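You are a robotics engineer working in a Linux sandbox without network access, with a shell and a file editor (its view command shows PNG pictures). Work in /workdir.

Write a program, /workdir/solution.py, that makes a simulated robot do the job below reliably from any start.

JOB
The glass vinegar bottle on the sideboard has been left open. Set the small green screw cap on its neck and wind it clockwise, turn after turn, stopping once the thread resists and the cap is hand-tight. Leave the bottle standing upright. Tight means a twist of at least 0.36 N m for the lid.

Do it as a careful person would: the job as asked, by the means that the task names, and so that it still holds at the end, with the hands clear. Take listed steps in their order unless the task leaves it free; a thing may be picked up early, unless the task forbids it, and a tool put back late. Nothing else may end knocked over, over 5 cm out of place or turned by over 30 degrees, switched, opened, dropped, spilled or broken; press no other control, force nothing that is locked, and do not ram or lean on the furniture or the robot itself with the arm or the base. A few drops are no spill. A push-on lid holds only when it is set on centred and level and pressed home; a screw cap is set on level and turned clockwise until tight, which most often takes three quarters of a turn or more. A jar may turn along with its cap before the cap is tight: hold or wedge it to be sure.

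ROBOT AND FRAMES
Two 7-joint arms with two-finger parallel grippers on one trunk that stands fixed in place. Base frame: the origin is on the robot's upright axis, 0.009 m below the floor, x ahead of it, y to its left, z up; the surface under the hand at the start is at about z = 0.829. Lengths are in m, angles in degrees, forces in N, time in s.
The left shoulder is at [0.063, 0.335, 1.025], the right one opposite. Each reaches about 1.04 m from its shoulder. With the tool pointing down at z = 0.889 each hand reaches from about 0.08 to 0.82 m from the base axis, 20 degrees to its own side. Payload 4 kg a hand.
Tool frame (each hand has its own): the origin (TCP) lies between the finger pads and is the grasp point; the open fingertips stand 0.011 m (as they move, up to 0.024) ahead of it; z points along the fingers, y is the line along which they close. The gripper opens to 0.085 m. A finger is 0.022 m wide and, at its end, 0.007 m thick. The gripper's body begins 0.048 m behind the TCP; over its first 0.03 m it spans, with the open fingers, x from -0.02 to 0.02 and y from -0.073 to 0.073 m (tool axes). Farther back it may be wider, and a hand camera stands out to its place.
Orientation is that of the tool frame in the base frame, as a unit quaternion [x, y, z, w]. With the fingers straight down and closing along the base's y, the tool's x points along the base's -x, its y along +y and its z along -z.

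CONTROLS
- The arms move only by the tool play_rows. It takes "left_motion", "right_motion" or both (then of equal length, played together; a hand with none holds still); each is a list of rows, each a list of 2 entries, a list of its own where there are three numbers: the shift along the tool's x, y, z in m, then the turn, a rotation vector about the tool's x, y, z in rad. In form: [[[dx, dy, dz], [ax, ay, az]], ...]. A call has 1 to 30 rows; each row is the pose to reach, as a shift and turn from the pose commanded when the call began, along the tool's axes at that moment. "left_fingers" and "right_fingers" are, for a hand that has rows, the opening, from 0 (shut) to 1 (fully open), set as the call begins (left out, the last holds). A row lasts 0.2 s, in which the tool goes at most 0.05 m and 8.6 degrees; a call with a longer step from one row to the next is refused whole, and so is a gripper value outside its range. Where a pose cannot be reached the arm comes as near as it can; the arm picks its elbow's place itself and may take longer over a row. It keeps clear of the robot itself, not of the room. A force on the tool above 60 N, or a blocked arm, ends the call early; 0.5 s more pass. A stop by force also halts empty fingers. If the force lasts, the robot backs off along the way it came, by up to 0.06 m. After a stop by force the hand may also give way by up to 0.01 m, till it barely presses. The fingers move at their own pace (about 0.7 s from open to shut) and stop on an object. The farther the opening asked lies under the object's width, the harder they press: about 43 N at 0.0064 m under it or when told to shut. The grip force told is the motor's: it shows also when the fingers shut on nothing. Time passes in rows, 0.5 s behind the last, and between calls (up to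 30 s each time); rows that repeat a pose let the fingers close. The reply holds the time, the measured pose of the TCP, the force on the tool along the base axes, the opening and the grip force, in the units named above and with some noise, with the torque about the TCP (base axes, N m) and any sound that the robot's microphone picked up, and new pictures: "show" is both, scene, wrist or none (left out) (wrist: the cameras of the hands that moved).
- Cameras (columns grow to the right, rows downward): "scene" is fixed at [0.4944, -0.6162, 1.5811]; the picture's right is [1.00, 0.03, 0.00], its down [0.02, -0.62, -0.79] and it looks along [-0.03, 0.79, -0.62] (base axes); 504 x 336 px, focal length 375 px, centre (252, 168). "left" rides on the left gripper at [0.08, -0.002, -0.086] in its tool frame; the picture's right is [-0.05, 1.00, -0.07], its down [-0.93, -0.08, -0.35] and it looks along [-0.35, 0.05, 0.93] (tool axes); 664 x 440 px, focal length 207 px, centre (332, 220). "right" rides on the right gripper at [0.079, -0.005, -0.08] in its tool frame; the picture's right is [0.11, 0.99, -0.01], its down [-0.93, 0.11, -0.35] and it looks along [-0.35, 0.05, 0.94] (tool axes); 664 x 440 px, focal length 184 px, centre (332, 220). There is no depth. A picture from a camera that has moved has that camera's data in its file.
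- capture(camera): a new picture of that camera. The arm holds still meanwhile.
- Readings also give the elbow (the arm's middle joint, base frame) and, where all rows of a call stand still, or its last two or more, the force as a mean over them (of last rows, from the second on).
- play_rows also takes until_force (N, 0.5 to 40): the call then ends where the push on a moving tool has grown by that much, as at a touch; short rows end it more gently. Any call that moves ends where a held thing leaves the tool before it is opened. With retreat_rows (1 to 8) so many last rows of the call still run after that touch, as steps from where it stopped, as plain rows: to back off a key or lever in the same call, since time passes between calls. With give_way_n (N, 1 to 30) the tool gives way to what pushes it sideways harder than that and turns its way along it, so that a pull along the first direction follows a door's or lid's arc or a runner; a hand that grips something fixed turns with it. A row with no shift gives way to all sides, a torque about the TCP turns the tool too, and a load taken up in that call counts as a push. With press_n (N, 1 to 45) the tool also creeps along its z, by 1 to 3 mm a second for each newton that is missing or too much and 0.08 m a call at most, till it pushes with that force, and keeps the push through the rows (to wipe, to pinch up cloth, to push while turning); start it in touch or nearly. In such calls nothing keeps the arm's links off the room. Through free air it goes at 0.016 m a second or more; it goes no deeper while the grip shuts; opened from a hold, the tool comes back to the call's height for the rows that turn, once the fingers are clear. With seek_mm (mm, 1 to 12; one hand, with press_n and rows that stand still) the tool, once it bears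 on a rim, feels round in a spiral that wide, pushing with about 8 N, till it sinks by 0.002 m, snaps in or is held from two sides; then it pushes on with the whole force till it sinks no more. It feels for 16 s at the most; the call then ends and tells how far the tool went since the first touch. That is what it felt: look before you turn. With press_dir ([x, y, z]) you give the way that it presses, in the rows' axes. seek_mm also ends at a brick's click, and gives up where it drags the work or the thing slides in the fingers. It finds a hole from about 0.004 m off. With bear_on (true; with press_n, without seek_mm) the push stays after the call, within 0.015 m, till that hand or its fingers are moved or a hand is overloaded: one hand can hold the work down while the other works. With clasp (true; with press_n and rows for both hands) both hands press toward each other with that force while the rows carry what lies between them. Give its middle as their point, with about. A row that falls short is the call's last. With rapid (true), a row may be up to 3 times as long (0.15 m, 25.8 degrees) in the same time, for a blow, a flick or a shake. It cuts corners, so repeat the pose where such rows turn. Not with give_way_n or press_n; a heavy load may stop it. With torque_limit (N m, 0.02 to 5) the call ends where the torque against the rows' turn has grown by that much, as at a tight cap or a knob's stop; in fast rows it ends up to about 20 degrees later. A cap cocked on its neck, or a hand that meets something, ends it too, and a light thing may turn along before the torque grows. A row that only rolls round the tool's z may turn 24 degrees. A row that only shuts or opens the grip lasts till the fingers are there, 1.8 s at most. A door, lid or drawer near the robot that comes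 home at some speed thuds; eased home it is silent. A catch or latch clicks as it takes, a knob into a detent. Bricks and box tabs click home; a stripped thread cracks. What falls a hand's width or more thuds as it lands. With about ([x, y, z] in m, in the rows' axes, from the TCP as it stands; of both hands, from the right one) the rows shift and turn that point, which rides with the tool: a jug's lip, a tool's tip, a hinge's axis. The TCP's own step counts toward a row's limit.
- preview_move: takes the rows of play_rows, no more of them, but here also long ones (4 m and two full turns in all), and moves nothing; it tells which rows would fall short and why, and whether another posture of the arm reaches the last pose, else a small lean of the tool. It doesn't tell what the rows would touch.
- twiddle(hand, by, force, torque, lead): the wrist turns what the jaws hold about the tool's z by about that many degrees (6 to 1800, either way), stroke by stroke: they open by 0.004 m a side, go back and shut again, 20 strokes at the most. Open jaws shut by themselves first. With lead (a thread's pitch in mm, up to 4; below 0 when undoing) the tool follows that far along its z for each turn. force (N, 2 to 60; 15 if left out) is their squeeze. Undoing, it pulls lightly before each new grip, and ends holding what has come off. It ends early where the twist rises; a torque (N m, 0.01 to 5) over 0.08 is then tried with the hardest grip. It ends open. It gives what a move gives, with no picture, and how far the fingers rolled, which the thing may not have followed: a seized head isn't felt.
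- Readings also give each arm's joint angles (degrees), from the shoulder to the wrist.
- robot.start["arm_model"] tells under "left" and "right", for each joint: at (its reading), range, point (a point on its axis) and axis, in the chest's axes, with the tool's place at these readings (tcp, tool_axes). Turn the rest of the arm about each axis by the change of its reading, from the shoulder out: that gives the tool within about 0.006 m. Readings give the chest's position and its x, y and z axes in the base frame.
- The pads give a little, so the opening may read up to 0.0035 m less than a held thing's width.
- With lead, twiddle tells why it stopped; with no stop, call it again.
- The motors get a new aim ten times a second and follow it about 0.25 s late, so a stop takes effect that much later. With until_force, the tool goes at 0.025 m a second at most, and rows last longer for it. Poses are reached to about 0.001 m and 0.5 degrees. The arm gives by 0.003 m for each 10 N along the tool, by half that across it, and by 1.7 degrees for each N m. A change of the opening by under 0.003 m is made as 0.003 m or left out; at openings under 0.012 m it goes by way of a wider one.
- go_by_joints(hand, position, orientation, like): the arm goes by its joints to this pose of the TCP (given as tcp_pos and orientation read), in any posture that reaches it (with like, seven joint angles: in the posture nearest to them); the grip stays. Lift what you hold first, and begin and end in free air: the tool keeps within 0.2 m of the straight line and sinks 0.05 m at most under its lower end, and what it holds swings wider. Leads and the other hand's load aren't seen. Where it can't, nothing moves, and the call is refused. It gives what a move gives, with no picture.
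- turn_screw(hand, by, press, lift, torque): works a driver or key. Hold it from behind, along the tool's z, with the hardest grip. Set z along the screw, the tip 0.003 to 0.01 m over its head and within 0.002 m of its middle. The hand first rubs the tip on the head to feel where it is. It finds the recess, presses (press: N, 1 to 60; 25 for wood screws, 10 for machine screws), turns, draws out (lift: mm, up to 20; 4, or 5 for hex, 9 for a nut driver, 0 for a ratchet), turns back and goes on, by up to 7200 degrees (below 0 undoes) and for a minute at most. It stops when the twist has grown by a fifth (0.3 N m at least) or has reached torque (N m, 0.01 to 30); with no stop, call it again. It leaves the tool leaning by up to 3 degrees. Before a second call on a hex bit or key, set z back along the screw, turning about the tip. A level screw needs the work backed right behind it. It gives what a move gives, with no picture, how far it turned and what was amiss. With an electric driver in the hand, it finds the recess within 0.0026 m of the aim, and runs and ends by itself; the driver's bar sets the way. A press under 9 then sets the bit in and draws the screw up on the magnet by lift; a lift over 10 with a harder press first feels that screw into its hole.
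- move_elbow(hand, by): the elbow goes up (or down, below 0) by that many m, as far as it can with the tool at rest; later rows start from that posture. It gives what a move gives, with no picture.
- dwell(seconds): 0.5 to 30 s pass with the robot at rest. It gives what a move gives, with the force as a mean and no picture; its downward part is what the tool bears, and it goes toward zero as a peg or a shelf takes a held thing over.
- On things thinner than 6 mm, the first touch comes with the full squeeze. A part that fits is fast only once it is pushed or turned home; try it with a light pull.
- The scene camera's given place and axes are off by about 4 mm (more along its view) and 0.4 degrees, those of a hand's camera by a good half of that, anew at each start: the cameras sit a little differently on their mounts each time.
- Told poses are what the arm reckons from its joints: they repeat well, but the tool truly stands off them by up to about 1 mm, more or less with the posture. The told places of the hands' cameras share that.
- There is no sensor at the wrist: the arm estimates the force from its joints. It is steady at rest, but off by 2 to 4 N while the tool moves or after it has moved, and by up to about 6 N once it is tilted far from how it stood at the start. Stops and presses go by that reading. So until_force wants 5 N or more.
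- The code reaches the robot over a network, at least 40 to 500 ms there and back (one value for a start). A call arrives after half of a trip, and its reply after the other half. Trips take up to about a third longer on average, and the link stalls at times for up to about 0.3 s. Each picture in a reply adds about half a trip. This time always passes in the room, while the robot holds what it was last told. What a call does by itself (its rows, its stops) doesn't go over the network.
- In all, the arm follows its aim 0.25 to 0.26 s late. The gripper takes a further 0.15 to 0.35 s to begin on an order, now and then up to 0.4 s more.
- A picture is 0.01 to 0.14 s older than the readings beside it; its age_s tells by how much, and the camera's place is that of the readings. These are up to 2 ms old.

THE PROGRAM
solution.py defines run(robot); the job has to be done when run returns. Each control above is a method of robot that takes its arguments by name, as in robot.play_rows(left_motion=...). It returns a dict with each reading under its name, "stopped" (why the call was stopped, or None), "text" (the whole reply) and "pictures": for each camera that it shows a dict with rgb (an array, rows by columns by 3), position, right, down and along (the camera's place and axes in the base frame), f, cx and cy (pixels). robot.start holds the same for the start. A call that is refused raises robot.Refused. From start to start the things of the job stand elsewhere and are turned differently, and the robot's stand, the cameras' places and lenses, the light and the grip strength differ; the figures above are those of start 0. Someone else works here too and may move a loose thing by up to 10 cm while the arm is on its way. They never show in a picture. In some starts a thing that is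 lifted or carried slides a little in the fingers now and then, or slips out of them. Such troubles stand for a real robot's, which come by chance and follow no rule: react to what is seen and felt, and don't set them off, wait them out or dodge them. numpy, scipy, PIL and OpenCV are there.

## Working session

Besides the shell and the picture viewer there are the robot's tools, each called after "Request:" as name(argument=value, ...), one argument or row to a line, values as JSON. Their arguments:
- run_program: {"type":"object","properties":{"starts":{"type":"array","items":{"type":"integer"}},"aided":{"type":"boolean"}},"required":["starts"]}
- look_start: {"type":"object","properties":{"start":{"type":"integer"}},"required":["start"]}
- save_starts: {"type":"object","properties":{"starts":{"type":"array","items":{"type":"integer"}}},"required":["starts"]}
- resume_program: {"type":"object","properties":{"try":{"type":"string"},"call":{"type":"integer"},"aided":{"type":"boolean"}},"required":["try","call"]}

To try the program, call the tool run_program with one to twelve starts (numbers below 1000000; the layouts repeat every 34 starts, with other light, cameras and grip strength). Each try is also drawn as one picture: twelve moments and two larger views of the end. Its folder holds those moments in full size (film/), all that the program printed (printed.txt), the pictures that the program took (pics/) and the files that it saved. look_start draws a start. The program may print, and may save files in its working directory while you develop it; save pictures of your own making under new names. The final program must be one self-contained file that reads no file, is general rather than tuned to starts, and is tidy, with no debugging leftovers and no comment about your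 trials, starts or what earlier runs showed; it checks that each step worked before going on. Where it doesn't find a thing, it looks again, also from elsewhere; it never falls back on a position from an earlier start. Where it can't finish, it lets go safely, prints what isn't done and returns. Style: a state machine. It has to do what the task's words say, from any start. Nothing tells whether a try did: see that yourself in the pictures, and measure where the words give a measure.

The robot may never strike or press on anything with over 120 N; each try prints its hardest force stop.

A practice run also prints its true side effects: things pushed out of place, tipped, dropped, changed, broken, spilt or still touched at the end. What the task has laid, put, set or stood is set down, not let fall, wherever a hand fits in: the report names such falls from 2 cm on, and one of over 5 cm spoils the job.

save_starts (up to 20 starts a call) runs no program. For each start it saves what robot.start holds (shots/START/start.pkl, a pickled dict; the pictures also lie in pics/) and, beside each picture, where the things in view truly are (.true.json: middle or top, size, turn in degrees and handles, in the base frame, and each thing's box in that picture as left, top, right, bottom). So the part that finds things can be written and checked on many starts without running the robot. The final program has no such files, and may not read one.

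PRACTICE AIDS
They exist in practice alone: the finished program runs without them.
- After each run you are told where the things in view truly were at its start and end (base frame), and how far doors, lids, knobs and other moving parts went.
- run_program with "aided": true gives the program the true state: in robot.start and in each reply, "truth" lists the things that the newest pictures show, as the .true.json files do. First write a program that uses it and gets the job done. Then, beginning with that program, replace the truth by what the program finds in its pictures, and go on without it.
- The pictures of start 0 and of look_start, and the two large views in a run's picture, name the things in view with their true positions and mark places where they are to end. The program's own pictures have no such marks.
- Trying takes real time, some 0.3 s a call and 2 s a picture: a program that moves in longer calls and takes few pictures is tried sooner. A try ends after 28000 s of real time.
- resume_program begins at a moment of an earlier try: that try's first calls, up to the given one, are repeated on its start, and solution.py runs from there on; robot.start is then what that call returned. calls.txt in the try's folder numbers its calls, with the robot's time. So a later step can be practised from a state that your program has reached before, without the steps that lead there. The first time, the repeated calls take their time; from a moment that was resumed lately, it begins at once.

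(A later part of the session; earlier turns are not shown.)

Request:
run_program(
  starts=[5100,5103,5106,5109,5112,5115,5118,5121,5124,5127,5130,5133],
)

```text
start 5100: the program ran to its end; ended at 264 s after 178 calls; force stops 0; side effects: none; picture: runs/034_start5100/film.png
truly, at the start (base frame, m): condiment bottle middle [0.708, 0.193, 0.946], turned 53.0 degrees; lid middle [0.608, 0.289, 1.039], turned 95.0 degrees; cereal bowl middle [0.432, 0.165, 0.863], turned 131.0 degrees; lid middle [0.539, -0.19, 0.838], turned 90.0 degrees; small spray bottle trigger middle [0.521, 0.447, 1.01], turned to -0.0 degrees (shut 0.0, open 20.0); water bottle middle [0.608, 0.289, 0.936], turned 95.0 degrees; small spray bottle middle [0.515, 0.417, 0.942], turned -100.0 degrees
truly, at the end (base frame, m): condiment bottle middle [0.709, 0.193, 0.946], turned 50.0 degrees; lid middle [0.608, 0.289, 1.039], turned 95.0 degrees; small spray bottle middle [0.515, 0.417, 0.942], turned -100.0 degrees; lid middle [0.709, 0.193, 1.057], turned -122.0 degrees; water bottle middle [0.608, 0.289, 0.936], turned 95.0 degrees; box lid middle [0.535, -0.547, 0.936], turned -48.0 degrees; cereal bowl middle [0.432, 0.165, 0.863], turned 131.0 degrees; shoe box middle [0.535, -0.547, 0.89], turned -48.0 degrees
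truly, parts that move: small spray bottle trigger turns from 0 (shut) to 20 (open) degrees: -0 at the start, -0 to -0 on the way, -0 at the end; top sideboard drawer slides from 0 (shut) to 308 (open) mm: 0 at the start, 0 to 0 on the way, 0 at the end
The cap is wound on by 286 degrees, to a twist of 0.69 N m.

start 5103: the program ran to its end; ended at 279 s after 176 calls; force stops 0; side effects: none; picture: runs/034_start5103/film.png
truly, at the start (base frame, m): condiment bottle middle [0.911, 0.169, 0.93], turned -71.0 degrees; box lid middle [0.556, -0.242, 0.921], turned -138.0 degrees; shoe box middle [0.556, -0.242, 0.874], turned -138.0 degrees
truly, at the end (base frame, m): condiment bottle middle [0.912, 0.168, 0.93], turned -74.0 degrees; box lid middle [0.556, -0.242, 0.921], turned -138.0 degrees; shoe box middle [0.556, -0.242, 0.874], turned -138.0 degrees
truly, parts that move: top sideboard drawer slides from 0 (shut) to 308 (open) mm: 0 at the start, 0 to 0 on the way, 0 at the end; middle sideboard drawer slides from 0 (shut) to 308 (open) mm: 0 at the start, 0 to 0 on the way, 0 at the end
The cap is wound on by 287 degrees, to a twist of 0.68 N m.

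start 5106: the program ran to its end; ended at 250 s after 167 calls; force stops 0; side effects: none; picture: runs/034_start5106/film.png
truly, at the start (base frame, m): condiment bottle middle [0.57, 0.178, 0.929], turned 109.0 degrees; lid middle [0.5, 0.324, 1.023], turned 134.0 degrees; water bottle middle [0.5, 0.324, 0.919], turned 134.0 degrees; small spray bottle trigger middle [0.421, 0.473, 0.993], turned to -0.0 degrees (shut 0.0, open 20.0); cereal bowl middle [0.369, 0.245, 0.847], turned 139.0 degrees; small spray bottle middle [0.402, 0.449, 0.925], turned -128.0 degrees; lid middle [0.503, -0.165, 0.822], turned 96.0 degrees
truly, at the end (base frame, m): condiment bottle middle [0.571, 0.178, 0.929], turned 110.0 degrees; lid middle [0.5, 0.324, 1.023], turned 134.0 degrees; lid middle [0.571, 0.178, 1.04], turned -102.0 degrees; water bottle middle [0.5, 0.324, 0.919], turned 134.0 degrees; small spray bottle middle [0.402, 0.449, 0.925], turned -128.0 degrees; box lid middle [0.558, -0.505, 0.92], turned -70.0 degrees; cereal bowl middle [0.369, 0.245, 0.847], turned 139.0 degrees; shoe box middle [0.558, -0.505, 0.873], turned -70.0 degrees
truly, parts that move: small spray bottle trigger turns from 0 (shut) to 20 (open) degrees: -0 at the start, -0 to -0 on the way, -0 at the end; top sideboard drawer slides from 0 (shut) to 308 (open) mm: 0 at the start, 0 to 0 on the way, 0 at the end
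The cap is wound on by 270 degrees, to a twist of 0.63 N m.

start 5109: the program ran to its end; ended at 274 s after 171 calls; force stops 0; side effects: none; picture: runs/034_start5109/film.png
truly, at the start (base frame, m): condiment bottle middle [0.896, 0.045, 0.936], turned 133.0 degrees; box lid middle [0.569, -0.291, 0.926], turned -106.0 degrees; shoe box middle [0.569, -0.291, 0.88], turned -106.0 degrees
truly, at the end (base frame, m): condiment bottle middle [0.895, 0.045, 0.936], turned 132.0 degrees; box lid middle [0.569, -0.291, 0.926], turned -106.0 degrees; shoe box middle [0.569, -0.291, 0.88], turned -106.0 degrees
truly, parts that move: top sideboard drawer slides from 0 (shut) to 308 (open) mm: 0 at the start, 0 to 0 on the way, 0 at the end
The cap is wound on by 277 degrees, to a twist of 0.74 N m.

start 5112: the program ran to its end; ended at 312 s after 217 calls; force stops 0; side effects: none; picture: runs/034_start5112/film.png
truly, at the start (base frame, m): condiment bottle middle [0.975, 0.092, 0.929], turned -122.0 degrees; box lid middle [0.561, -0.203, 0.92], turned -113.0 degrees; shoe box middle [0.561, -0.203, 0.873], turned -113.0 degrees
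truly, at the end (base frame, m): condiment bottle middle [0.974, 0.091, 0.929], turned -121.0 degrees; box lid middle [0.561, -0.203, 0.92], turned -113.0 degrees; shoe box middle [0.561, -0.203, 0.873], turned -113.0 degrees
truly, parts that move: top sideboard drawer slides from 0 (shut) to 308 (open) mm: 0 at the start, 0 to 0 on the way, 0 at the end; middle sideboard drawer slides from 0 (shut) to 308 (open) mm: 0 at the start, 0 to 0 on the way, 0 at the end; small spray bottle trigger turns from 0 (shut) to 20 (open) degrees: -0 at the start, -0 to -0 on the way, -0 at the end
The cap is wound on by 288 degrees, to a twist of 0.64 N m.

start 5115: the program ran to its end; ended at 684 s after 349 calls; force stops 0; side effects: pantry vinegar bottle/cap on the floor; picture: runs/034_start5115/film.png
truly, at the start (base frame, m): condiment bottle middle [0.933, 0.029, 0.939], turned 45.0 degrees; box lid middle [0.548, -0.278, 0.93], turned -163.0 degrees; shoe box middle [0.548, -0.278, 0.883], turned -163.0 degrees
truly, at the end (base frame, m): condiment bottle middle [0.933, 0.029, 0.939], turned 45.0 degrees; box lid middle [0.548, -0.278, 0.93], turned -163.0 degrees; shoe box middle [0.548, -0.278, 0.883], turned -163.0 degrees
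truly, parts that move: top sideboard drawer slides from 0 (shut) to 308 (open) mm: 0 at the start, 0 to 0 on the way, 0 at the end; small spray bottle trigger turns from 0 (shut) to 20 (open) degrees: -0 at the start, -0 to -0 on the way, -0 at the end
HOLD_BOTTLE: the left arm stopped (left hand): the held thing left the tool; the commanded pose is now the measured one
MOVE_CAP: the left arm stopped in row 9 (left hand): the held thing left the tool; the commanded pose is now the measured one
SURVEY: the cap is not in sight
SURVEY: the cap is not in sight
SURVEY: the cap is not in sight
SURVEY: the cap is not in sight
SURVEY: the cap is not in sight
SURVEY: the cap is not in sight
SURVEY: the cap is not in sight
SURVEY: the cap is not in sight
SURVEY: the cap is not in sight
SURVEY: the cap is not in sight
Not done: the cap is not on the bottle.

start 5118: the program ran to its end; ended at 273 s after 190 calls; force stops 0; side effects: none; picture: runs/034_start5118/film.png
truly, at the start (base frame, m): condiment bottle middle [0.747, 0.204, 0.937], turned -27.0 degrees; lid middle [0.648, 0.266, 1.031], turned 150.0 degrees; cereal bowl middle [0.518, 0.195, 0.855], turned 36.0 degrees; small spray bottle trigger middle [0.535, 0.433, 1.001], turned to -0.0 degrees (shut 0.0, open 20.0); small spray bottle middle [0.54, 0.403, 0.933], turned -80.0 degrees; water bottle middle [0.648, 0.266, 0.927], turned 150.0 degrees
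truly, at the end (base frame, m): condiment bottle middle [0.748, 0.203, 0.937], turned -28.0 degrees; lid middle [0.648, 0.266, 1.031], turned 150.0 degrees; small spray bottle middle [0.54, 0.403, 0.933], turned -80.0 degrees; lid middle [0.748, 0.203, 1.048], turned -118.0 degrees; box lid middle [0.606, -0.529, 0.928], turned -97.0 degrees; water bottle middle [0.648, 0.266, 0.927], turned 150.0 degrees; cereal bowl middle [0.518, 0.195, 0.855], turned 36.0 degrees
truly, parts that move: small spray bottle trigger turns from 0 (shut) to 20 (open) degrees: -0 at the start, -0 to -0 on the way, -0 at the end; top sideboard drawer slides from 0 (shut) to 308 (open) mm: 0 at the start, 0 to 0 on the way, 0 at the end
The cap is wound on by 306 degrees, to a twist of 0.66 N m.

start 5121: the program ran to its end; ended at 282 s after 196 calls; force stops 0; side effects: none; picture: runs/034_start5121/film.png
truly, at the start (base frame, m): condiment bottle middle [0.814, 0.051, 0.946], turned 2.0 degrees; box lid middle [0.543, -0.25, 0.937], turned -144.0 degrees; shoe box middle [0.543, -0.25, 0.89], turned -144.0 degrees
truly, at the end (base frame, m): condiment bottle middle [0.812, 0.05, 0.946], turned -4.0 degrees; box lid middle [0.543, -0.25, 0.937], turned -144.0 degrees; shoe box middle [0.543, -0.25, 0.89], turned -144.0 degrees
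truly, parts that move: top sideboard drawer slides from 0 (shut) to 308 (open) mm: 0 at the start, 0 to 0 on the way, 0 at the end
The cap is wound on by 297 degrees, to a twist of 0.75 N m.

start 5124: the program ran to its end; ended at 500 s after 366 calls; force stops 0; side effects: none; picture: runs/034_start5124/film.png
truly, at the start (base frame, m): condiment bottle middle [0.843, 0.137, 0.928], turned 74.0 degrees
truly, at the end (base frame, m): condiment bottle middle [0.843, 0.137, 0.928], turned 75.0 degrees; small spray bottle trigger middle [0.67, 0.51, 0.992], turned to -0.0 degrees (shut 0.0, open 20.0); lid middle [0.787, 0.336, 1.022], turned 122.0 degrees; box lid middle [0.744, -0.418, 0.919], turned -68.0 degrees; small spray bottle middle [0.682, 0.482, 0.924], turned -67.0 degrees
truly, parts that move: small spray bottle trigger turns from 0 (shut) to 20 (open) degrees: -0 at the start, -0 to -0 on the way, -0 at the end; top sideboard drawer slides from 0 (shut) to 308 (open) mm: 0 at the start, 0 to 0 on the way, 0 at the end
The cap is wound on by 446 degrees, to a twist of 0.62 N m.

start 5127: the program ran to its end; ended at 298 s after 199 calls; force stops 0; side effects: none; picture: runs/034_start5127/film.png
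truly, at the start (base frame, m): condiment bottle middle [0.688, 0.463, 0.931], turned -147.0 degrees; box lid middle [0.55, 0.063, 0.921], turned -84.0 degrees; shoe box middle [0.55, 0.063, 0.874], turned -84.0 degrees; lid middle [0.603, 0.43, 0.823], turned 85.0 degrees; rolled socks middle [0.56, -0.349, 0.897], turned -95.0 degrees
truly, at the end (base frame, m): condiment bottle middle [0.693, 0.461, 0.931], turned -143.0 degrees; lid middle [0.693, 0.461, 1.042], turned -147.0 degrees; rolled socks middle [0.56, -0.349, 0.897], turned -95.0 degrees; rolled socks middle [0.551, -0.459, 0.884], turned 115.0 degrees; box lid middle [0.55, 0.063, 0.921], turned -84.0 degrees
truly, parts that move: top sideboard drawer slides from 0 (shut) to 308 (open) mm: 0 at the start, 0 to 0 on the way, 0 at the end
The cap is wound on by 270 degrees, to a twist of 0.63 N m.

start 5130: the program ran to its end; ended at 259 s after 167 calls; force stops 0; side effects: none; picture: runs/034_start5130/film.png
truly, at the start (base frame, m): condiment bottle middle [0.891, -0.19, 0.94], turned 101.0 degrees; box lid middle [0.495, -0.333, 0.931], turned -171.0 degrees; shoe box middle [0.495, -0.333, 0.884], turned -171.0 degrees
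truly, at the end (base frame, m): condiment bottle middle [0.891, -0.19, 0.94], turned 103.0 degrees; box lid middle [0.495, -0.333, 0.931], turned -171.0 degrees; shoe box middle [0.495, -0.333, 0.884], turned -171.0 degrees
truly, parts that move: top sideboard drawer slides from 0 (shut) to 308 (open) mm: 0 at the start, 0 to 0 on the way, 0 at the end
The cap is wound on by 277 degrees, to a twist of 0.84 N m.

start 5133: the program ran to its end; ended at 269 s after 170 calls; force stops 0; side effects: none; picture: runs/034_start5133/film.png
truly, at the start (base frame, m): condiment bottle middle [0.915, 0.076, 0.946], turned -59.0 degrees; box lid middle [0.557, -0.21, 0.936], turned -90.0 degrees; shoe box middle [0.557, -0.21, 0.89], turned -90.0 degrees
truly, at the end (base frame, m): condiment bottle middle [0.914, 0.076, 0.946], turned -60.0 degrees; box lid middle [0.557, -0.21, 0.936], turned -90.0 degrees; shoe box middle [0.557, -0.21, 0.89], turned -90.0 degrees
truly, parts that move: top sideboard drawer slides from 0 (shut) to 308 (open) mm: 0 at the start, 0 to 0 on the way, 0 at the end
The cap is wound on by 279 degrees, to a twist of 0.91 N m.
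```

```bash
cd /workdir; ls runs | tail -15; ls runs/034_start5115; cat runs/034_start5115/printed.txt; wc -l runs/034_start5115/calls.txt
```

```text
033_start162
033_start163
033_start165
034_start5100
034_start5103
034_start5106
034_start5109
034_start5112
034_start5115
034_start5118
034_start5121
034_start5124
034_start5127
034_start5130
034_start5133
calls.txt
film
film.png
pics
printed.txt
solution.py
HOLD_BOTTLE: the left arm stopped (left hand): the held thing left the tool; the commanded pose is now the measured one
MOVE_CAP: the left arm stopped in row 9 (left hand): the held thing left the tool; the commanded pose is now the measured one
SURVEY: the cap is not in sight
SURVEY: the cap is not in sight
SURVEY: the cap is not in sight
SURVEY: the cap is not in sight
SURVEY: the cap is not in sight
SURVEY: the cap is not in sight
SURVEY: the cap is not in sight
SURVEY: the cap is not in sight
SURVEY: the cap is not in sight
SURVEY: the cap is not in sight
Not done: the cap is not on the bottle.
346 runs/034_start5115/calls.txt
```

```bash
cd /workdir; wc -l src/*; cat src/p0_head.py src/p1_arm.py
```

```text
  132 src/p0_head.py
   99 src/p1_arm.py
  310 src/p2_vision.py
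  354 src/p3_plan.py
  138 src/p4_body.py
  113 src/p5_scene.py
  479 src/p6_job.py
 1625 total
"""Screw the green cap onto the vinegar bottle.

One hand holds the bottle while the other sets the cap on and winds it tight. Where the two
hands cannot both work at the bottle, it is first moved along the sideboard and put back
afterwards. Places are in the robot's base frame, lengths in m, angles in degrees.
"""
from collections import namedtuple
from copy import copy
from enum import Enum, auto

import cv2
import numpy as np
from scipy.optimize import least_squares
from scipy.sparse.csgraph import dijkstra
from scipy.spatial.transform import Rotation

HANDS = ("left", "right")
OTHER = {"left": "right", "right": "left"}
UP = np.array([0.0, 0.0, 1.0])
ANY_WAY, SIDEWAYS = np.eye(3), np.eye(3)[:2]

# The shapes of the things.
CAP_RADIUS, CAP_HEIGHT = 0.0158, 0.018
CAP_PROFILE = ((-0.009, 0.0158), (0.005, 0.0158), (0.009, 0.0135))
BOTTLE_RADIUS, BOTTLE_HEIGHT = 0.033, 0.233
BOTTLE_PROFILE = ((0.0, 0.13, 0.145, 0.155, 0.17, 0.188, 0.2, 0.233),
                  (0.033, 0.033, 0.031, 0.028, 0.0215, 0.0145, 0.013, 0.013))
COLLAR_RADIUS, COLLAR_HEIGHT = 0.0145, 0.215
CAPPED_HEIGHT = 0.229
TOP_SIZE = (1.29, 0.418)
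TOP_HEIGHTS = (0.78, 0.87)
BOX_SIZE, BOX_HEIGHT = (0.329, 0.229), 0.125
BOWL_RADIUS, BOWL_HEIGHT = 0.075, 0.068


class Setback(Exception):
    """A step did not work; the message says what was seen or felt."""


# ---------------------------------------------------------------- geometry

def level(heading):
    """The level unit vector (or vectors) of a heading."""
    angle = np.radians(heading)
    return np.stack([np.cos(angle), np.sin(angle), np.zeros_like(angle)], -1)


def heading_of(vector):
    return np.degrees(np.arctan2(vector[..., 1], vector[..., 0]))


def wrapped(angle, period=360.0):
    return (angle + period / 2) % period - period / 2


def length(vector):
    return np.linalg.norm(vector, axis=-1)


def unit(vector):
    return vector / (length(vector)[..., None] + 1e-12)


def attitude(heading, pitch):
    """Tool axes (as columns): fingers along the heading and pitched down, camera on top."""
    ahead, angle = level(heading), np.radians(pitch)[..., None]
    z = ahead * np.cos(angle) - UP * np.sin(angle)
    x = ahead * np.sin(angle) + UP * np.cos(angle)
    return np.stack([x, np.cross(z, x), z], -1)


def tool_heading(axes):
    return float(wrapped(heading_of(axes[:, 1]) + 90.0))


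def turn_between(first, second):
    """The rotation vector from the first axes to the second, told in the first."""
    return Rotation.from_matrix(first.T @ second).as_rotvec()


def shifted(pose, offset):
    return pose[0] + offset, pose[1]


def backed(pose, distance):
    return shifted(pose, -distance * pose[1][..., 2])


def straight(first, last, step=0.036, angle=7.0):
    """Poses along the straight way between two poses, at most a step and an angle apart."""
    turn = turn_between(first[1], last[1])
    count = int(max(length(last[0] - first[0]) / step, np.degrees(length(turn)) / angle)) + 1
    return [(first[0] + part * (last[0] - first[0]), first[1] @ Rotation.from_rotvec(part * turn).as_matrix())
            for part in np.arange(1, count + 1) / count]


def lattice(centre, reach, step):
    """The points of a grid round a centre; reach is its half size along x, y and z."""
    spans = [np.arange(-round(r / step), round(r / step) + 1) * step for r in reach]
    return centre + np.stack(np.meshgrid(*spans, indexing="ij"), -1).reshape(-1, 3)


def cap_middle(foot, axis=UP):
    """The middle of a cap that rests at this foot; its axis points to its closed end."""
    return foot + (CAP_HEIGHT / 2 * abs(axis[2]) + CAP_RADIUS * length(axis[:2])) * UP


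class Slab(namedtuple("Slab", "centre heading size")):
    """A level rectangle."""

    @property
    def axes(self):
        return np.stack([level(self.heading), level(self.heading + 90), UP])

    def local(self, points):
        return (points - self.centre) @ self.axes.T

    def outside(self, points):
        """How far points lie outside it as seen from above; below zero within."""
        beyond = np.abs(self.local(points)[..., :2]) - np.array(self.size) / 2
        return length(np.maximum(beyond, 0)) + np.minimum(beyond.max(-1), 0)

    def spots(self, margin, step):
        grid = lattice(np.zeros(3), (self.size[0] / 2 - margin, self.size[1] / 2 - margin, 0), step)
        return self.centre + grid @ self.axes

    def corners(self, depth):
        """The corners of the block that reaches this far down from it."""
        grid = np.array(list(np.ndindex(2, 2, 2))) - (0.5, 0.5, 1.0)
        return self.centre + grid * (*self.size, depth) @ self.axes


# ---------------------------------------------------------------- the arms' shape and joints

FULL_OPENING, PAD_WIDTH, PAD_THICKNESS = 0.085, 0.022, 0.0065
UPPER_ARM, FOREARM, WRIST_TO_TCP = 0.421, 0.314, 0.31


def finger_tip(opening):
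    """How far the finger tips stand ahead of the TCP."""
    return np.interp(opening, (0.0, 0.03, 0.055, FULL_OPENING), (0.024, 0.0225, 0.0195, 0.011))


def pad_depth(opening, pitch):
    """How far the lowest corners of the pads lie below the TCP."""
    return finger_tip(opening) * np.sin(np.radians(pitch)) + PAD_WIDTH / 2 * np.abs(np.cos(np.radians(pitch)))


def hand_balls(opening):
    """Balls (x, y, z, radius in the tool frame) that cover a hand with its camera and wrist."""
    half, tip = opening / 2, finger_tip(opening)
    finger = [(0, half + 0.005, tip - 0.009, 0.010), (0, half + 0.007, tip - 0.026, 0.011),
              (0, half + 0.018, tip - 0.050, 0.018), (0, 0.042 + 0.3 * half, -0.068, 0.021)]
    mirrored = [(x, -y, z, radius) for x, y, z, radius in finger]
    body = [(0, 0, -0.072, 0.028), (-0.036, 0, -0.097, 0.024), (0, 0, -0.115, 0.041), (0, 0, -0.155, 0.041),
            (0, 0, -0.195, 0.041), (0, 0, -0.235, 0.042), (0, 0, -0.275, 0.05), (0, 0, -0.31, 0.058),
            (0.085, 0, -0.097, 0.022), (0.055, 0.026, -0.147, 0.025), (0.055, -0.026, -0.147, 0.025)]
    return np.array(finger + mirrored + body)


def arm_balls(tcp, axes, elbow, opening):
    """Centres and radii of balls that cover hand and forearm; poses may come as arrays."""
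    hand = hand_balls(opening)
    centres = tcp[..., None, :] + hand[:, :3] @ np.swapaxes(axes, -1, -2)
    wrist = (tcp - WRIST_TO_TCP * axes[..., 2])[..., None, :]
    forearm = wrist + np.linspace(0.2, 1, 5)[:, None] * (elbow[..., None, :] - wrist)
    return np.concatenate([centres, forearm], -2), np.r_[hand[:, 3], 0.05, 0.05, 0.055, 0.06, 0.075]


class Chain:
    """The kinematics of one arm."""

    def __init__(self, model, chest):
        self.at, self.limits = np.array(model["at"]), np.array(model["range"])
        self.points, self.axes = np.array(model["point"]) + chest, unit(np.array(model["axis"]))
        self.tcp = np.array(model["tcp"]) + chest
        self.tool = Rotation.from_matrix(np.array(model["tool_axes"]).T).as_matrix()
        self.shoulder = np.r_[self.points[0, :2], self.points[1, 2]]

    def forward(self, joints):
        """TCP, tool axes, joint points and joint axes at these joint angles."""
        turn, shift, points, axes = np.eye(3), np.zeros(3), [], []
        turns = Rotation.from_rotvec(self.axes * np.radians(joints - self.at)[:, None]).as_matrix()
        for point, axis, own in zip(self.points, self.axes, turns):
            points.append(turn @ point + shift)
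            axes.append(turn @ axis)
            shift, turn = shift + turn @ (point - own @ point), turn @ own
        return turn @ self.tcp + shift, turn @ self.tool, np.array(points), np.array(axes)

    def raised_elbow(self, tcp, axes):
        """Where the elbow is when it points up, and the reach (m) that the pose leaves to spare."""
        span = tcp - WRIST_TO_TCP * axes[..., 2] - self.shoulder
        distance, along = length(span)[..., None], unit(span)
        foot = (distance ** 2 + UPPER_ARM ** 2 - FOREARM ** 2) / (2 * distance)
        rise = np.sqrt(np.maximum(UPPER_ARM ** 2 - foot ** 2, 0))
        elbow = foot * along + rise * unit(UP - along * along[..., 2:])
        bend = np.degrees(np.arccos(np.clip(np.sum(unit(span - elbow) * axes[..., 2], -1), -1, 1)))
        spare = np.minimum(UPPER_ARM + FOREARM - 0.008 - distance[..., 0], length(span[..., :2]) - 0.15)
        spare = np.minimum(spare, np.minimum(distance[..., 0] - 0.29, (108 - bend) * 0.002))
        return self.shoulder + elbow, spare

    def joints_for(self, tcp, axes, like=np.zeros(7)):
        """The joint angles for a pose, with the elbow up and the wrist wound most like in a given posture."""
        azimuth = heading_of(tcp - WRIST_TO_TCP * axes[:, 2] - self.shoulder)
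        free, found = [0, 1, 3, 4, 5, 6], []
        for twist, bend in ((0, 35), (0, -35), (80, 35), (80, -35)):
            joints = np.array([azimuth * self.axes[0, 2], 25, 0, 80, twist, bend, -twist], float)
            for _ in range(60):
                at, tool, points, spins = self.forward(joints)
                miss = np.r_[tcp - at, 0.3 * tool @ turn_between(tool, axes)]
                if length(miss) < 2e-4:
                    break
                slope = np.vstack([np.cross(spins, at - points).T, 0.3 * spins.T])[:, free]
                step = np.degrees(np.linalg.solve(slope.T @ slope + 1e-4 * np.eye(6), slope.T @ miss))
                joints[free] += step * min(1.0, 20 / np.abs(step).max())
                joints = np.clip(wrapped(joints), *self.limits.T)
            found.append((max(length(miss), 1e-3) * 1e5 + np.abs(joints - like)[[4, 6]].sum(), joints))
        return min(found, key=lambda entry: entry[0])[1]

    def joints_before(self, poses, like):
        """Joint angles for the first pose, if possible like the given ones, that let the wrist go on to the rest."""
        way = [poses[0]] + [pose for first, last in zip(poses, poses[1:]) for pose in straight(first, last, 0.05, 15.0)]
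        postures = np.array([self.joints_for(*pose) for pose in way])
        rolls = np.unwrap(postures[:, [4, 6]] - postures[0, [4, 6]], period=180, axis=0)
        flipped = wrapped(postures[0] * (1, 1, 1, 1, 1, -1, 1) + (0, 0, 0, 0, 180, 0, 180))

        def cost(joints):
            return np.abs(joints - like)[4:] @ (1, 3, 1) + 25 * max(np.abs(joints[[4, 6]] + rolls).max() - 145, 0)
        return min(postures[0], flipped, key=cost)
```

```bash
cd /workdir; cat src/p3_plan.py
```

```text
# ---------------------------------------------------------------- planning

CAP_OPENING = 0.05
HEADINGS, ALL_ROUND = np.arange(-110.0, 111.0, 5.0), np.arange(-180.0, 180.0, 10.0)
MOST_ASKEW = 160.0  # between hand and arm; the wrist does not roll a full half turn
CAP_PITCHES = np.array([30.0, 37.0, 45.0, 55.0, 65.0, 75.0])
BOTTLE_GRIPS = np.array([(20.0, 0.075), (20.0, 0.095), (20.0, 0.115), (10.0, 0.095), (10.0, 0.115)])
TIP_PITCHES = np.array([30.0, 122.0])
STROKE_STEPS = 9
SURVEY_STANCES = ((0.143, -8.0, 45.0), (0.1, -25.0, 52.0), (0.27, 30.0, 52.0))
STAND_OFF, LOOKOUT_HEIGHT, CRUISE_HEIGHT = 0.08, 0.17, 0.31
LEAST_ROOM, FAIR_ROOM, AMPLE_ROOM, TRAVEL_ROOM = 0.004, 0.016, 0.03, 0.06
MOST_OVERLAP = 0.012  # the balls and posts are drawn about this much too large
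BOTTLE_TIERS = ((BOTTLE_RADIUS, 0.15), (0.024, 0.178), (0.017, 0.24))
CHANCE = np.random.default_rng(0)

Grip = namedtuple("Grip", "hand heading pitch height", defaults=[0.0])
Work = namedtuple("Work", "room pick hold stroke")
Shift = namedtuple("Shift", "room source take target leave")


def cap_pose(foot, heading, pitch):
    """The pose that has the lowest corners of the pads on the sides of a cap, just above its foot."""
    corner = finger_tip(2 * CAP_RADIUS) * np.cos(np.radians(pitch)) - PAD_WIDTH / 2 * np.sin(np.radians(pitch))
    height, back = pad_depth(2 * CAP_RADIUS, pitch) + 0.0018, np.maximum(corner - 0.002, -0.003)
    return foot + height[..., None] * UP - back[..., None] * level(heading), attitude(heading, pitch)


def cap_approach(pose):
    """The poses from which the hand looks at the cap on its way to a grip."""
    return shifted(backed(pose, 0.05), 0.04 * UP), shifted(pose, 0.034 * UP)


def bottle_pose(foot, heading, pitch, height):
    return foot + np.asarray(height)[..., None] * UP, attitude(heading, pitch)


def rest_pose(hand, aside=0.34, outward=8.0, pitch=45.0):
    """A pose high up near the trunk that looks ahead and down."""
    side = 1.0 if hand == "left" else -1.0
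    return np.array([0.45, aside * side, 1.25]), attitude(outward * side, pitch)


def survey_pose(hand, count):
    return rest_pose(hand, *SURVEY_STANCES[count % len(SURVEY_STANCES)])


def lookout_pose(foot, grip):
    """The pose short of the bottle from which the hand that is to take it sees all of it."""
    return backed(bottle_pose(foot, grip.heading, grip.pitch, LOOKOUT_HEIGHT), STAND_OFF)


def gap_between(centres, radii, other_centres, other_radii):
    """The least gap between sets of balls and one other set."""
    return (length(centres[..., None, :] - other_centres) - other_radii - radii[:, None]).min((-1, -2))


def post_distance(points, foot, radius, height):
    aside, above = length((points - foot)[..., :2]) - radius, points[..., 2] - foot[2] - height
    return np.hypot(np.maximum(aside, 0), np.maximum(above, 0)) + np.minimum(np.maximum(aside, above), 0)


def bottle_posts(foot):
    return [(foot, radius, height) for radius, height in BOTTLE_TIERS]


class Room:
    """The sideboard's top, the walls at it and the things on it that are to be left alone."""

    def __init__(self, chains, top, box, posts):
        self.chains, self.top, self.box, self.posts = chains, top, box, posts
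        self.walls = []
        for quarter, gap in enumerate((0.04, 0.005, 0.04, 0.005)):
            outward = level(top.heading + 90 * quarter)
            edge = top.centre @ outward + top.size[quarter % 2] / 2
            if all(chain.shoulder @ outward < edge - 0.1 for chain in chains.values()):
                self.walls.append((outward, edge + gap))

    def clearance(self, centres, radii, posts=()):
        """The least gap between a set of balls and the surroundings; fingers may touch the top."""
        gaps = [edge - centres @ outward for outward, edge in self.walls]
        gaps += [post_distance(centres, *post) for post in [*self.posts, *posts]]
        gaps.append(centres[..., 2] - self.top.centre[2] + AMPLE_ROOM)
        if self.box is not None:
            aside, above = self.box.outside(centres), centres[..., 2] - self.box.centre[2]
            gaps.append(np.where((aside > 0) & (above > 0), np.hypot(aside, above), np.maximum(aside, above)))
        return (np.min(gaps, 0) - radii).min(-1)

    def balls(self, hand, tcp, axes, opening):
        return arm_balls(tcp, axes, self.chains[hand].raised_elbow(tcp, axes)[0], opening)

    def leeway(self, hand, tcp, axes, opening, posts=(), approach=()):
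        """The room (gap or spare reach) that poses leave, also when shifted by each approach offset."""
        least = np.inf
        for offset in (0.0, *approach):
            elbow, spare = self.chains[hand].raised_elbow(tcp + offset, axes)
            gap = self.clearance(*arm_balls(tcp + offset, axes, elbow, opening), posts)
            least = np.minimum(least, np.minimum(gap, spare + 0.01))
        return least

    def bottle_leeway(self, hand, foot):
        """The room for taking the bottle, by grip and heading."""
        tcp, axes = bottle_pose(foot, HEADINGS, BOTTLE_GRIPS[:, :1], BOTTLE_GRIPS[:, 1:])
        return self.leeway(hand, tcp, axes, FULL_OPENING, approach=[-back * axes[..., 2] for back in (0.04, 0.08)])

    def pick_leeway(self, hand, cap_foot, bottle_foot):
        """The room for picking up the cap, by pitch and heading; fingers may touch the box if it lies there."""
        on_box = cap_foot[2] > self.top.centre[2] + BOX_HEIGHT / 2
        tcp, axes = cap_pose(cap_foot + on_box * AMPLE_ROOM * UP, HEADINGS, CAP_PITCHES[:, None])
        approach = [pose[0] - tcp for pose in cap_approach((tcp, axes))]
        return self.leeway(hand, tcp, axes, CAP_OPENING, bottle_posts(bottle_foot), approach)


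def gaps_between_hands():
    """The gap between holding and winding hand, by bottle grip, cap pitch and difference of headings."""
    def balls(pose, opening):
        hand = hand_balls(opening)
        return pose[0][..., None, :] + hand[:, :3] @ np.swapaxes(pose[1], -1, -2), hand[:, 3]
    low, low_radii = balls(bottle_pose(np.zeros(3), 0.0, *BOTTLE_GRIPS.T), 2 * BOTTLE_RADIUS)
    high, high_radii = balls(cap_pose(0.219 * UP, HEADINGS - HEADINGS[0], CAP_PITCHES[:, None]), CAP_OPENING)
    gaps = length(low[:, None, None, :, None] - high[None, :, :, None]) - low_radii[:, None] - high_radii
    return gaps.min((-1, -2))


HAND_GAPS = gaps_between_hands()


def merit(*rooms):
    """Ranks choices by their tightest room first, and by the other rooms next."""
    rooms = np.minimum(np.broadcast_arrays(*rooms), AMPLE_ROOM)
    return rooms.min(0) + 0.2 * rooms.mean(0)


def slant(room, hand, foot):
    """A small cost, by heading, for hands that point askew to their arm."""
    return 3e-5 * np.abs(HEADINGS - heading_of(foot - room.chains[hand].shoulder))


def plan_work(room, bottle_foot, cap_foot=None, held=None):
    """The best way to cap a bottle at this foot. The cap lies at cap_foot, is held, or sits on the neck."""
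    best, index = (-np.inf, None), np.arange(len(HEADINGS))
    for winder in (held.hand,) if held else HANDS:
        holder = OTHER[winder]
        hold = room.bottle_leeway(holder, bottle_foot)
        tcp, axes = cap_pose(bottle_foot + BOTTLE_HEIGHT * UP, HEADINGS, CAP_PITCHES[:, None])
        wind = room.leeway(winder, tcp, axes, CAP_OPENING)
        pick = np.ones_like(wind) if cap_foot is None else room.pick_leeway(winder, cap_foot, bottle_foot)
        if held:
            pick[CAP_PITCHES != held.pitch] = -1.0
        apart = (index[:, None] - index) * (1 if winder == "left" else -1)
        between = np.where(apart >= 0, HAND_GAPS[:, :, np.abs(apart)], -1.0)
        free = np.minimum(between, wind[:, None])  # by grip, pitch, holding heading, winding heading
        stroke = np.lib.stride_tricks.sliding_window_view(free, STROKE_STEPS + 1, -1).min(-1)
        rooms = np.broadcast_arrays(stroke, hold[:, None, :, None], pick.max(-1)[:, None, None])
        value = (merit(*rooms) - 1e-4 * np.abs(CAP_PITCHES - 55)[:, None, None]
                 - slant(room, holder, bottle_foot)[:, None]
                 - slant(room, winder, bottle_foot)[STROKE_STEPS // 2:][:stroke.shape[-1]])
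        choice = grip, pitch, heading, first = np.unravel_index(value.argmax(), value.shape)
        if value[choice] > best[0]:
            lying = bottle_foot if cap_foot is None else cap_foot
            pick_heading = HEADINGS[(merit(pick[pitch]) - slant(room, winder, lying)).argmax()]
            best = (value[choice], Work(min(each[choice] for each in rooms),
                                        Grip(winder, pick_heading, CAP_PITCHES[pitch]),
                                        Grip(holder, HEADINGS[heading], *BOTTLE_GRIPS[grip]),
                                        (HEADINGS[first + STROKE_STEPS], HEADINGS[first])))
    return best[1]


def plan_shift(room, source, target, cap_foot=None, turn=None):
    """The best way to move the bottle straight along the top, if asked with a given turn."""
    line = np.linspace(source, target, 16)[1:] + 0.01 * UP
    posts = [] if cap_foot is None else [(cap_foot, CAP_RADIUS, CAP_HEIGHT)]
    lane = room.clearance(line[:, None] + 0.025 * UP, BOTTLE_RADIUS)
    lane = min([lane.min() if lane.argmin() not in (0, len(line) - 1) else max(lane.min(), FAIR_ROOM)]
               + [post_distance(line, *post).min() - BOTTLE_RADIUS for post in posts])
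    best, index = (-np.inf, None), np.arange(len(HEADINGS))
    turns = HEADINGS - HEADINGS[:, None]
    for hand in HANDS:
        take, leave = room.bottle_leeway(hand, source), room.bottle_leeway(hand, target)
        midway = room.bottle_leeway(hand, (source + target) / 2)[:, (index[:, None] + index) // 2]
        rooms = np.broadcast_arrays(take[:, :, None], leave[:, None], midway, lane)
        cost = 2e-5 * np.abs(turns) if turn is None else 1e-3 * np.maximum(np.abs(turns - turn) - 10, 0)
        value = merit(*rooms) - cost - slant(room, hand, source)[:, None] - slant(room, hand, target)
        value += 0.02 * BOTTLE_GRIPS[:, 1, None, None]
        choice = grip, first, last = np.unravel_index(value.argmax(), value.shape)
        if value[choice] > best[0]:
            best = (value[choice], Shift(min(each[choice] for each in rooms),
                                         source, Grip(hand, HEADINGS[first], *BOTTLE_GRIPS[grip]),
                                         target, Grip(hand, HEADINGS[last], *BOTTLE_GRIPS[grip])))
    return best[1]


def plan_better_place(room, bottle_foot, cap_foot):
    """The shift of the bottle after which the hands have the most room to cap it, or None."""
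    spots = room.top.spots(0.06, 0.03)
    reach = np.max([length((spots - chain.shoulder)[:, :2]) for chain in room.chains.values()], 0)
    spots = spots[(reach < 1.01) & (room.clearance(spots[:, None] + 0.05 * UP, BOTTLE_RADIUS) > AMPLE_ROOM)]
    best = (-np.inf, None)
    for spot in sorted(spots, key=lambda spot: length(spot - bottle_foot)):
        toll = 0.02 * length(spot - bottle_foot)
        if 0.025 - toll < best[0]:
            break
        shift = plan_shift(room, bottle_foot, spot, cap_foot)
        if shift.room - toll > best[0]:
            least = min(shift.room, plan_work(room, spot, cap_foot).room, 0.025)
            best = max(best, (least - toll, shift._replace(room=least)), key=lambda entry: entry[0])
    return best[1]


def plan_wait(room, work, foot):
    """The pose over the top in which the winding hand waits while the other comes to the bottle."""
    headings, backs = np.linspace(*work.stroke, 4), np.array([0.04, 0.08, 0.12, 0.16])[:, None]
    rises = np.array([0.04, 0.08, 0.12])[:, None, None]
    feet = foot + (BOTTLE_HEIGHT + rises[..., None]) * UP - backs[..., None] * level(headings)
    tcp, axes = cap_pose(feet, headings, work.pick.pitch)
    centres, radii = room.balls(work.pick.hand, tcp, axes, CAP_OPENING)
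    others = room.balls(work.hold.hand, *lookout_pose(foot, work.hold), FULL_OPENING)
    value = merit(room.leeway(work.pick.hand, tcp, axes, CAP_OPENING) / 2, gap_between(centres, radii, *others) / 2)
    value -= 0.02 * (backs + rises) + 0.1 * np.maximum(room.top.outside(feet) + 0.1, 0)
    choice = np.unravel_index(value.argmax(), value.shape)
    return tcp[choice], axes[choice[-1]]


def plan_cap_rest(room, grip, near, bottle_foot):
    """A free foot near a given one, and the heading, for laying down a cap that is carried in this grip."""
    spots = room.top.spots(0.08, 0.03)
    spots = spots[np.argsort(length(spots - near))[:120], None]
    rooms = room.leeway(grip.hand, *cap_pose(spots, HEADINGS, grip.pitch), CAP_OPENING, bottle_posts(bottle_foot))
    value = merit(rooms) - 0.02 * length(spots - near) - 3e-5 * np.abs(HEADINGS - grip.heading)
    spot, heading = np.unravel_index(value.argmax(), value.shape)
    return spots[spot, 0], HEADINGS[heading]


def plan_tipping(room, near, bottle_foot):
    """The spot near a given one, and the grips before and after, with room to tip the cap a quarter turn forward."""
    spots, best = room.top.spots(0.08, 0.03)[:, None], (-np.inf, None)
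    for hand, chain in room.chains.items():
        askew = np.abs(wrapped(ALL_ROUND - heading_of(spots - chain.shoulder)))
        rooms = np.array([room.leeway(hand, *cap_pose(spots, ALL_ROUND, pitch), CAP_OPENING, bottle_posts(bottle_foot))
                          for pitch in TIP_PITCHES])
        merits = merit(rooms) - 3e-5 * askew - (askew > MOST_ASKEW)  # by pitch, spot and heading
        value = merits.max(-1).min(0) - 0.03 * length(spots[:, 0] - near)
        if value.max() > best[0]:
            spot = value.argmax()
            take, leave = (Grip(hand, *each) for each in zip(ALL_ROUND[merits[:, spot].argmax(-1)], TIP_PITCHES))
            best = (value[spot], Shift(rooms[:, spot].max(-1).min(), spots[spot, 0], take, spots[spot, 0], leave))
    return best[1]


def plan_cap_move(room, cap_foot, axis, bottle_foot):
    """The next move of a cap that cannot be used as it lies: tip it over, or lay it so that this can be done."""
    tipping, on_side = plan_tipping(room, cap_foot, bottle_foot), abs(axis[2]) < 0.5
    askew = HEADINGS - heading_of(-axis)

    def toll(angle, period):
        return on_side * 2e-3 * np.maximum(np.abs(wrapped(angle, period)) - 8, 0)

    take = room.pick_leeway(tipping.take.hand, cap_foot, bottle_foot)[CAP_PITCHES == tipping.take.pitch][0]
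    value = merit(take) - toll(askew, 360) - 3e-5 * np.abs(HEADINGS - tipping.take.heading)
    if axis[2] < 0.5 and value.max() > LEAST_ROOM:
        return tipping._replace(room=min(tipping.room, take[value.argmax()]), source=cap_foot,
                                take=tipping.take._replace(heading=HEADINGS[value.argmax()]))
    best = (-np.inf, None)
    for hand in HANDS:
        take, leave = (room.pick_leeway(hand, foot, bottle_foot) for foot in (cap_foot, tipping.source))
        least = np.minimum(take[:, :, None], leave[:, None])
        value = merit(take[:, :, None], leave[:, None]) + 10 * np.minimum(least - FAIR_ROOM / 2, 0)
        value -= 4 * toll(askew, 90)[:, None] + slant(room, hand, cap_foot)[:, None] + slant(room, hand, tipping.source)
        value -= toll(HEADINGS - tipping.take.heading - 90 * np.round(askew[:, None] / 90), 360) / 4
        choice = pitch, first, last = np.unravel_index(value.argmax(), value.shape)
        if value[choice] > best[0]:
            best = (value[choice], Shift(least[choice], cap_foot, Grip(hand, HEADINGS[first], CAP_PITCHES[pitch]),
                                         tipping.source, Grip(hand, HEADINGS[last], CAP_PITCHES[pitch])))
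    return best[1]


def plan_viewpoint(room, place):
    """The hand, and its pose above all the things, from which a place on the top is seen best."""
    distances, best = np.arange(0.12, 0.7, 0.04)[:, None], (-np.inf, None)
    tcp = np.r_[place[:2], room.top.centre[2] + 0.32] - distances[..., None] * level(HEADINGS)
    axes = attitude(HEADINGS, np.full_like(distances, 45.0))
    for hand in HANDS:
        parked = room.balls(OTHER[hand], *rest_pose(OTHER[hand]), FULL_OPENING)
        between = gap_between(*room.balls(hand, tcp, axes, FULL_OPENING), *parked)
        least = np.minimum(room.leeway(hand, tcp, axes, FULL_OPENING), between)
        value = merit(least - AMPLE_ROOM) - 0.02 * distances - slant(room, hand, place)
        choice = np.unravel_index(value.argmax(), value.shape)
        best = max(best, (value[choice], (hand, (tcp[choice], axes[choice]))), key=lambda entry: entry[0])
    return best[1]


class Router:
    """Finds ways for one arm that keep clear of the room, some more posts and the other arm."""

    def __init__(self, room, posts, hand, opening, other_arm):
        self.room, self.posts, self.hand, self.opening, self.other_arm = room, posts, hand, opening, other_arm
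        self.chain, self.floor = room.chains[hand], room.top.centre[2]

    def sweep(self, first, last):
        """The gaps and step lengths from one posture to another, and whether the hand strays from the line."""
        postures = np.linspace(first, last, int(length(last - first) / 3) + 3)
        tcp, axes, points, _ = map(np.array, zip(*map(self.chain.forward, postures)))
        centres, radii = arm_balls(tcp, axes, points[:, 3], self.opening)
        gaps = (self.room.clearance(centres, radii, self.posts), gap_between(centres, radii, *self.other_arm),
                (centres[..., 2] - radii).min(-1) - self.floor)
        aside = length(np.cross(tcp - tcp[0], unit(tcp[-1] - tcp[0])))
        strays = aside.max() > 0.18 or tcp[:, 2].min() < tcp[[0, -1], 2].min() - 0.04
        return np.min(gaps, 0), length(np.diff(centres, axis=0)).max(-1), strays

    def cost(self, first, last, least):
        gaps, steps, strays = self.sweep(first, last)
        toll = 1 + 40 * np.maximum(1 - gaps / TRAVEL_ROOM, 0) ** 3 + 2e4 * np.maximum(least - gaps, 0)
        return 0.03 + strays + steps @ (toll[1:] + toll[:-1]) / 2

    def stops_over(self, posture):
        """Postures with the hand raised and drawn back."""
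        pose = self.chain.forward(posture)[:2]
        rise = max(self.floor + CRUISE_HEIGHT - pose[0][2], 0.06)
        stops = [shifted(pose, part * rise * UP - back * level(tool_heading(pose[1])))
                 for part, back in ((0.5, 0), (1, 0), (0.5, 0.06), (1, 0.1), (1.5, 0.05))]
        return [self.chain.joints_for(*stop, posture) for stop in stops if self.chain.raised_elbow(*stop)[1] > 0]

    def stops_among(self, postures, count=20):
        """Free postures, scattered by chance among the given ones."""
        starts, ends = CHANCE.choice(postures, (2, 10 * count))
        drawn = starts + CHANCE.random(starts.shape) * (ends - starts) + CHANCE.normal(0, 12, starts.shape)
        drawn = np.clip(drawn, *(0.9 * self.chain.limits.T))
        return [joints for joints in drawn if self.sweep(joints, joints)[0][0] > AMPLE_ROOM][:count]

    def cheapest(self, postures, least):
        """The cheapest chain of postures that leads from the first of them to the second."""
        costs = [[self.cost(first, last, least) if i < j else 0 for j, last in enumerate(postures)]
                 for i, first in enumerate(postures)]
        after, way = dijkstra(np.array(costs), directed=False, indices=1, return_predecessors=True)[1], [0]
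        while way[-1] != 1:
            way.append(after[way[-1]])
        return [postures[index] for index in way]

    def way(self, first, last):
        """The postures to go through, after the first and up to the last."""
        gaps, _, strays = self.sweep(first, last)
        if not strays and gaps.min() > min(gaps[0], gaps[-1], TRAVEL_ROOM) - 0.003 and gaps[-1] > -MOST_OVERLAP:
            return [last]
        least = min(gaps[0], max(gaps[-1], -MOST_OVERLAP), FAIR_ROOM)
        postures = [first, last, self.chain.joints_for(*rest_pose(self.hand)),
                    *self.stops_over(first), *self.stops_over(last)]
        for _ in range(2):
            way = self.cheapest(postures, least)
            if min(self.sweep(*leg)[0].min() for leg in zip(way, way[1:])) > min(least - 0.005, 0):
                return way[1:]
            postures += self.stops_among(postures)
        raise Setback(f"there is no free way for the {self.hand} arm")
```

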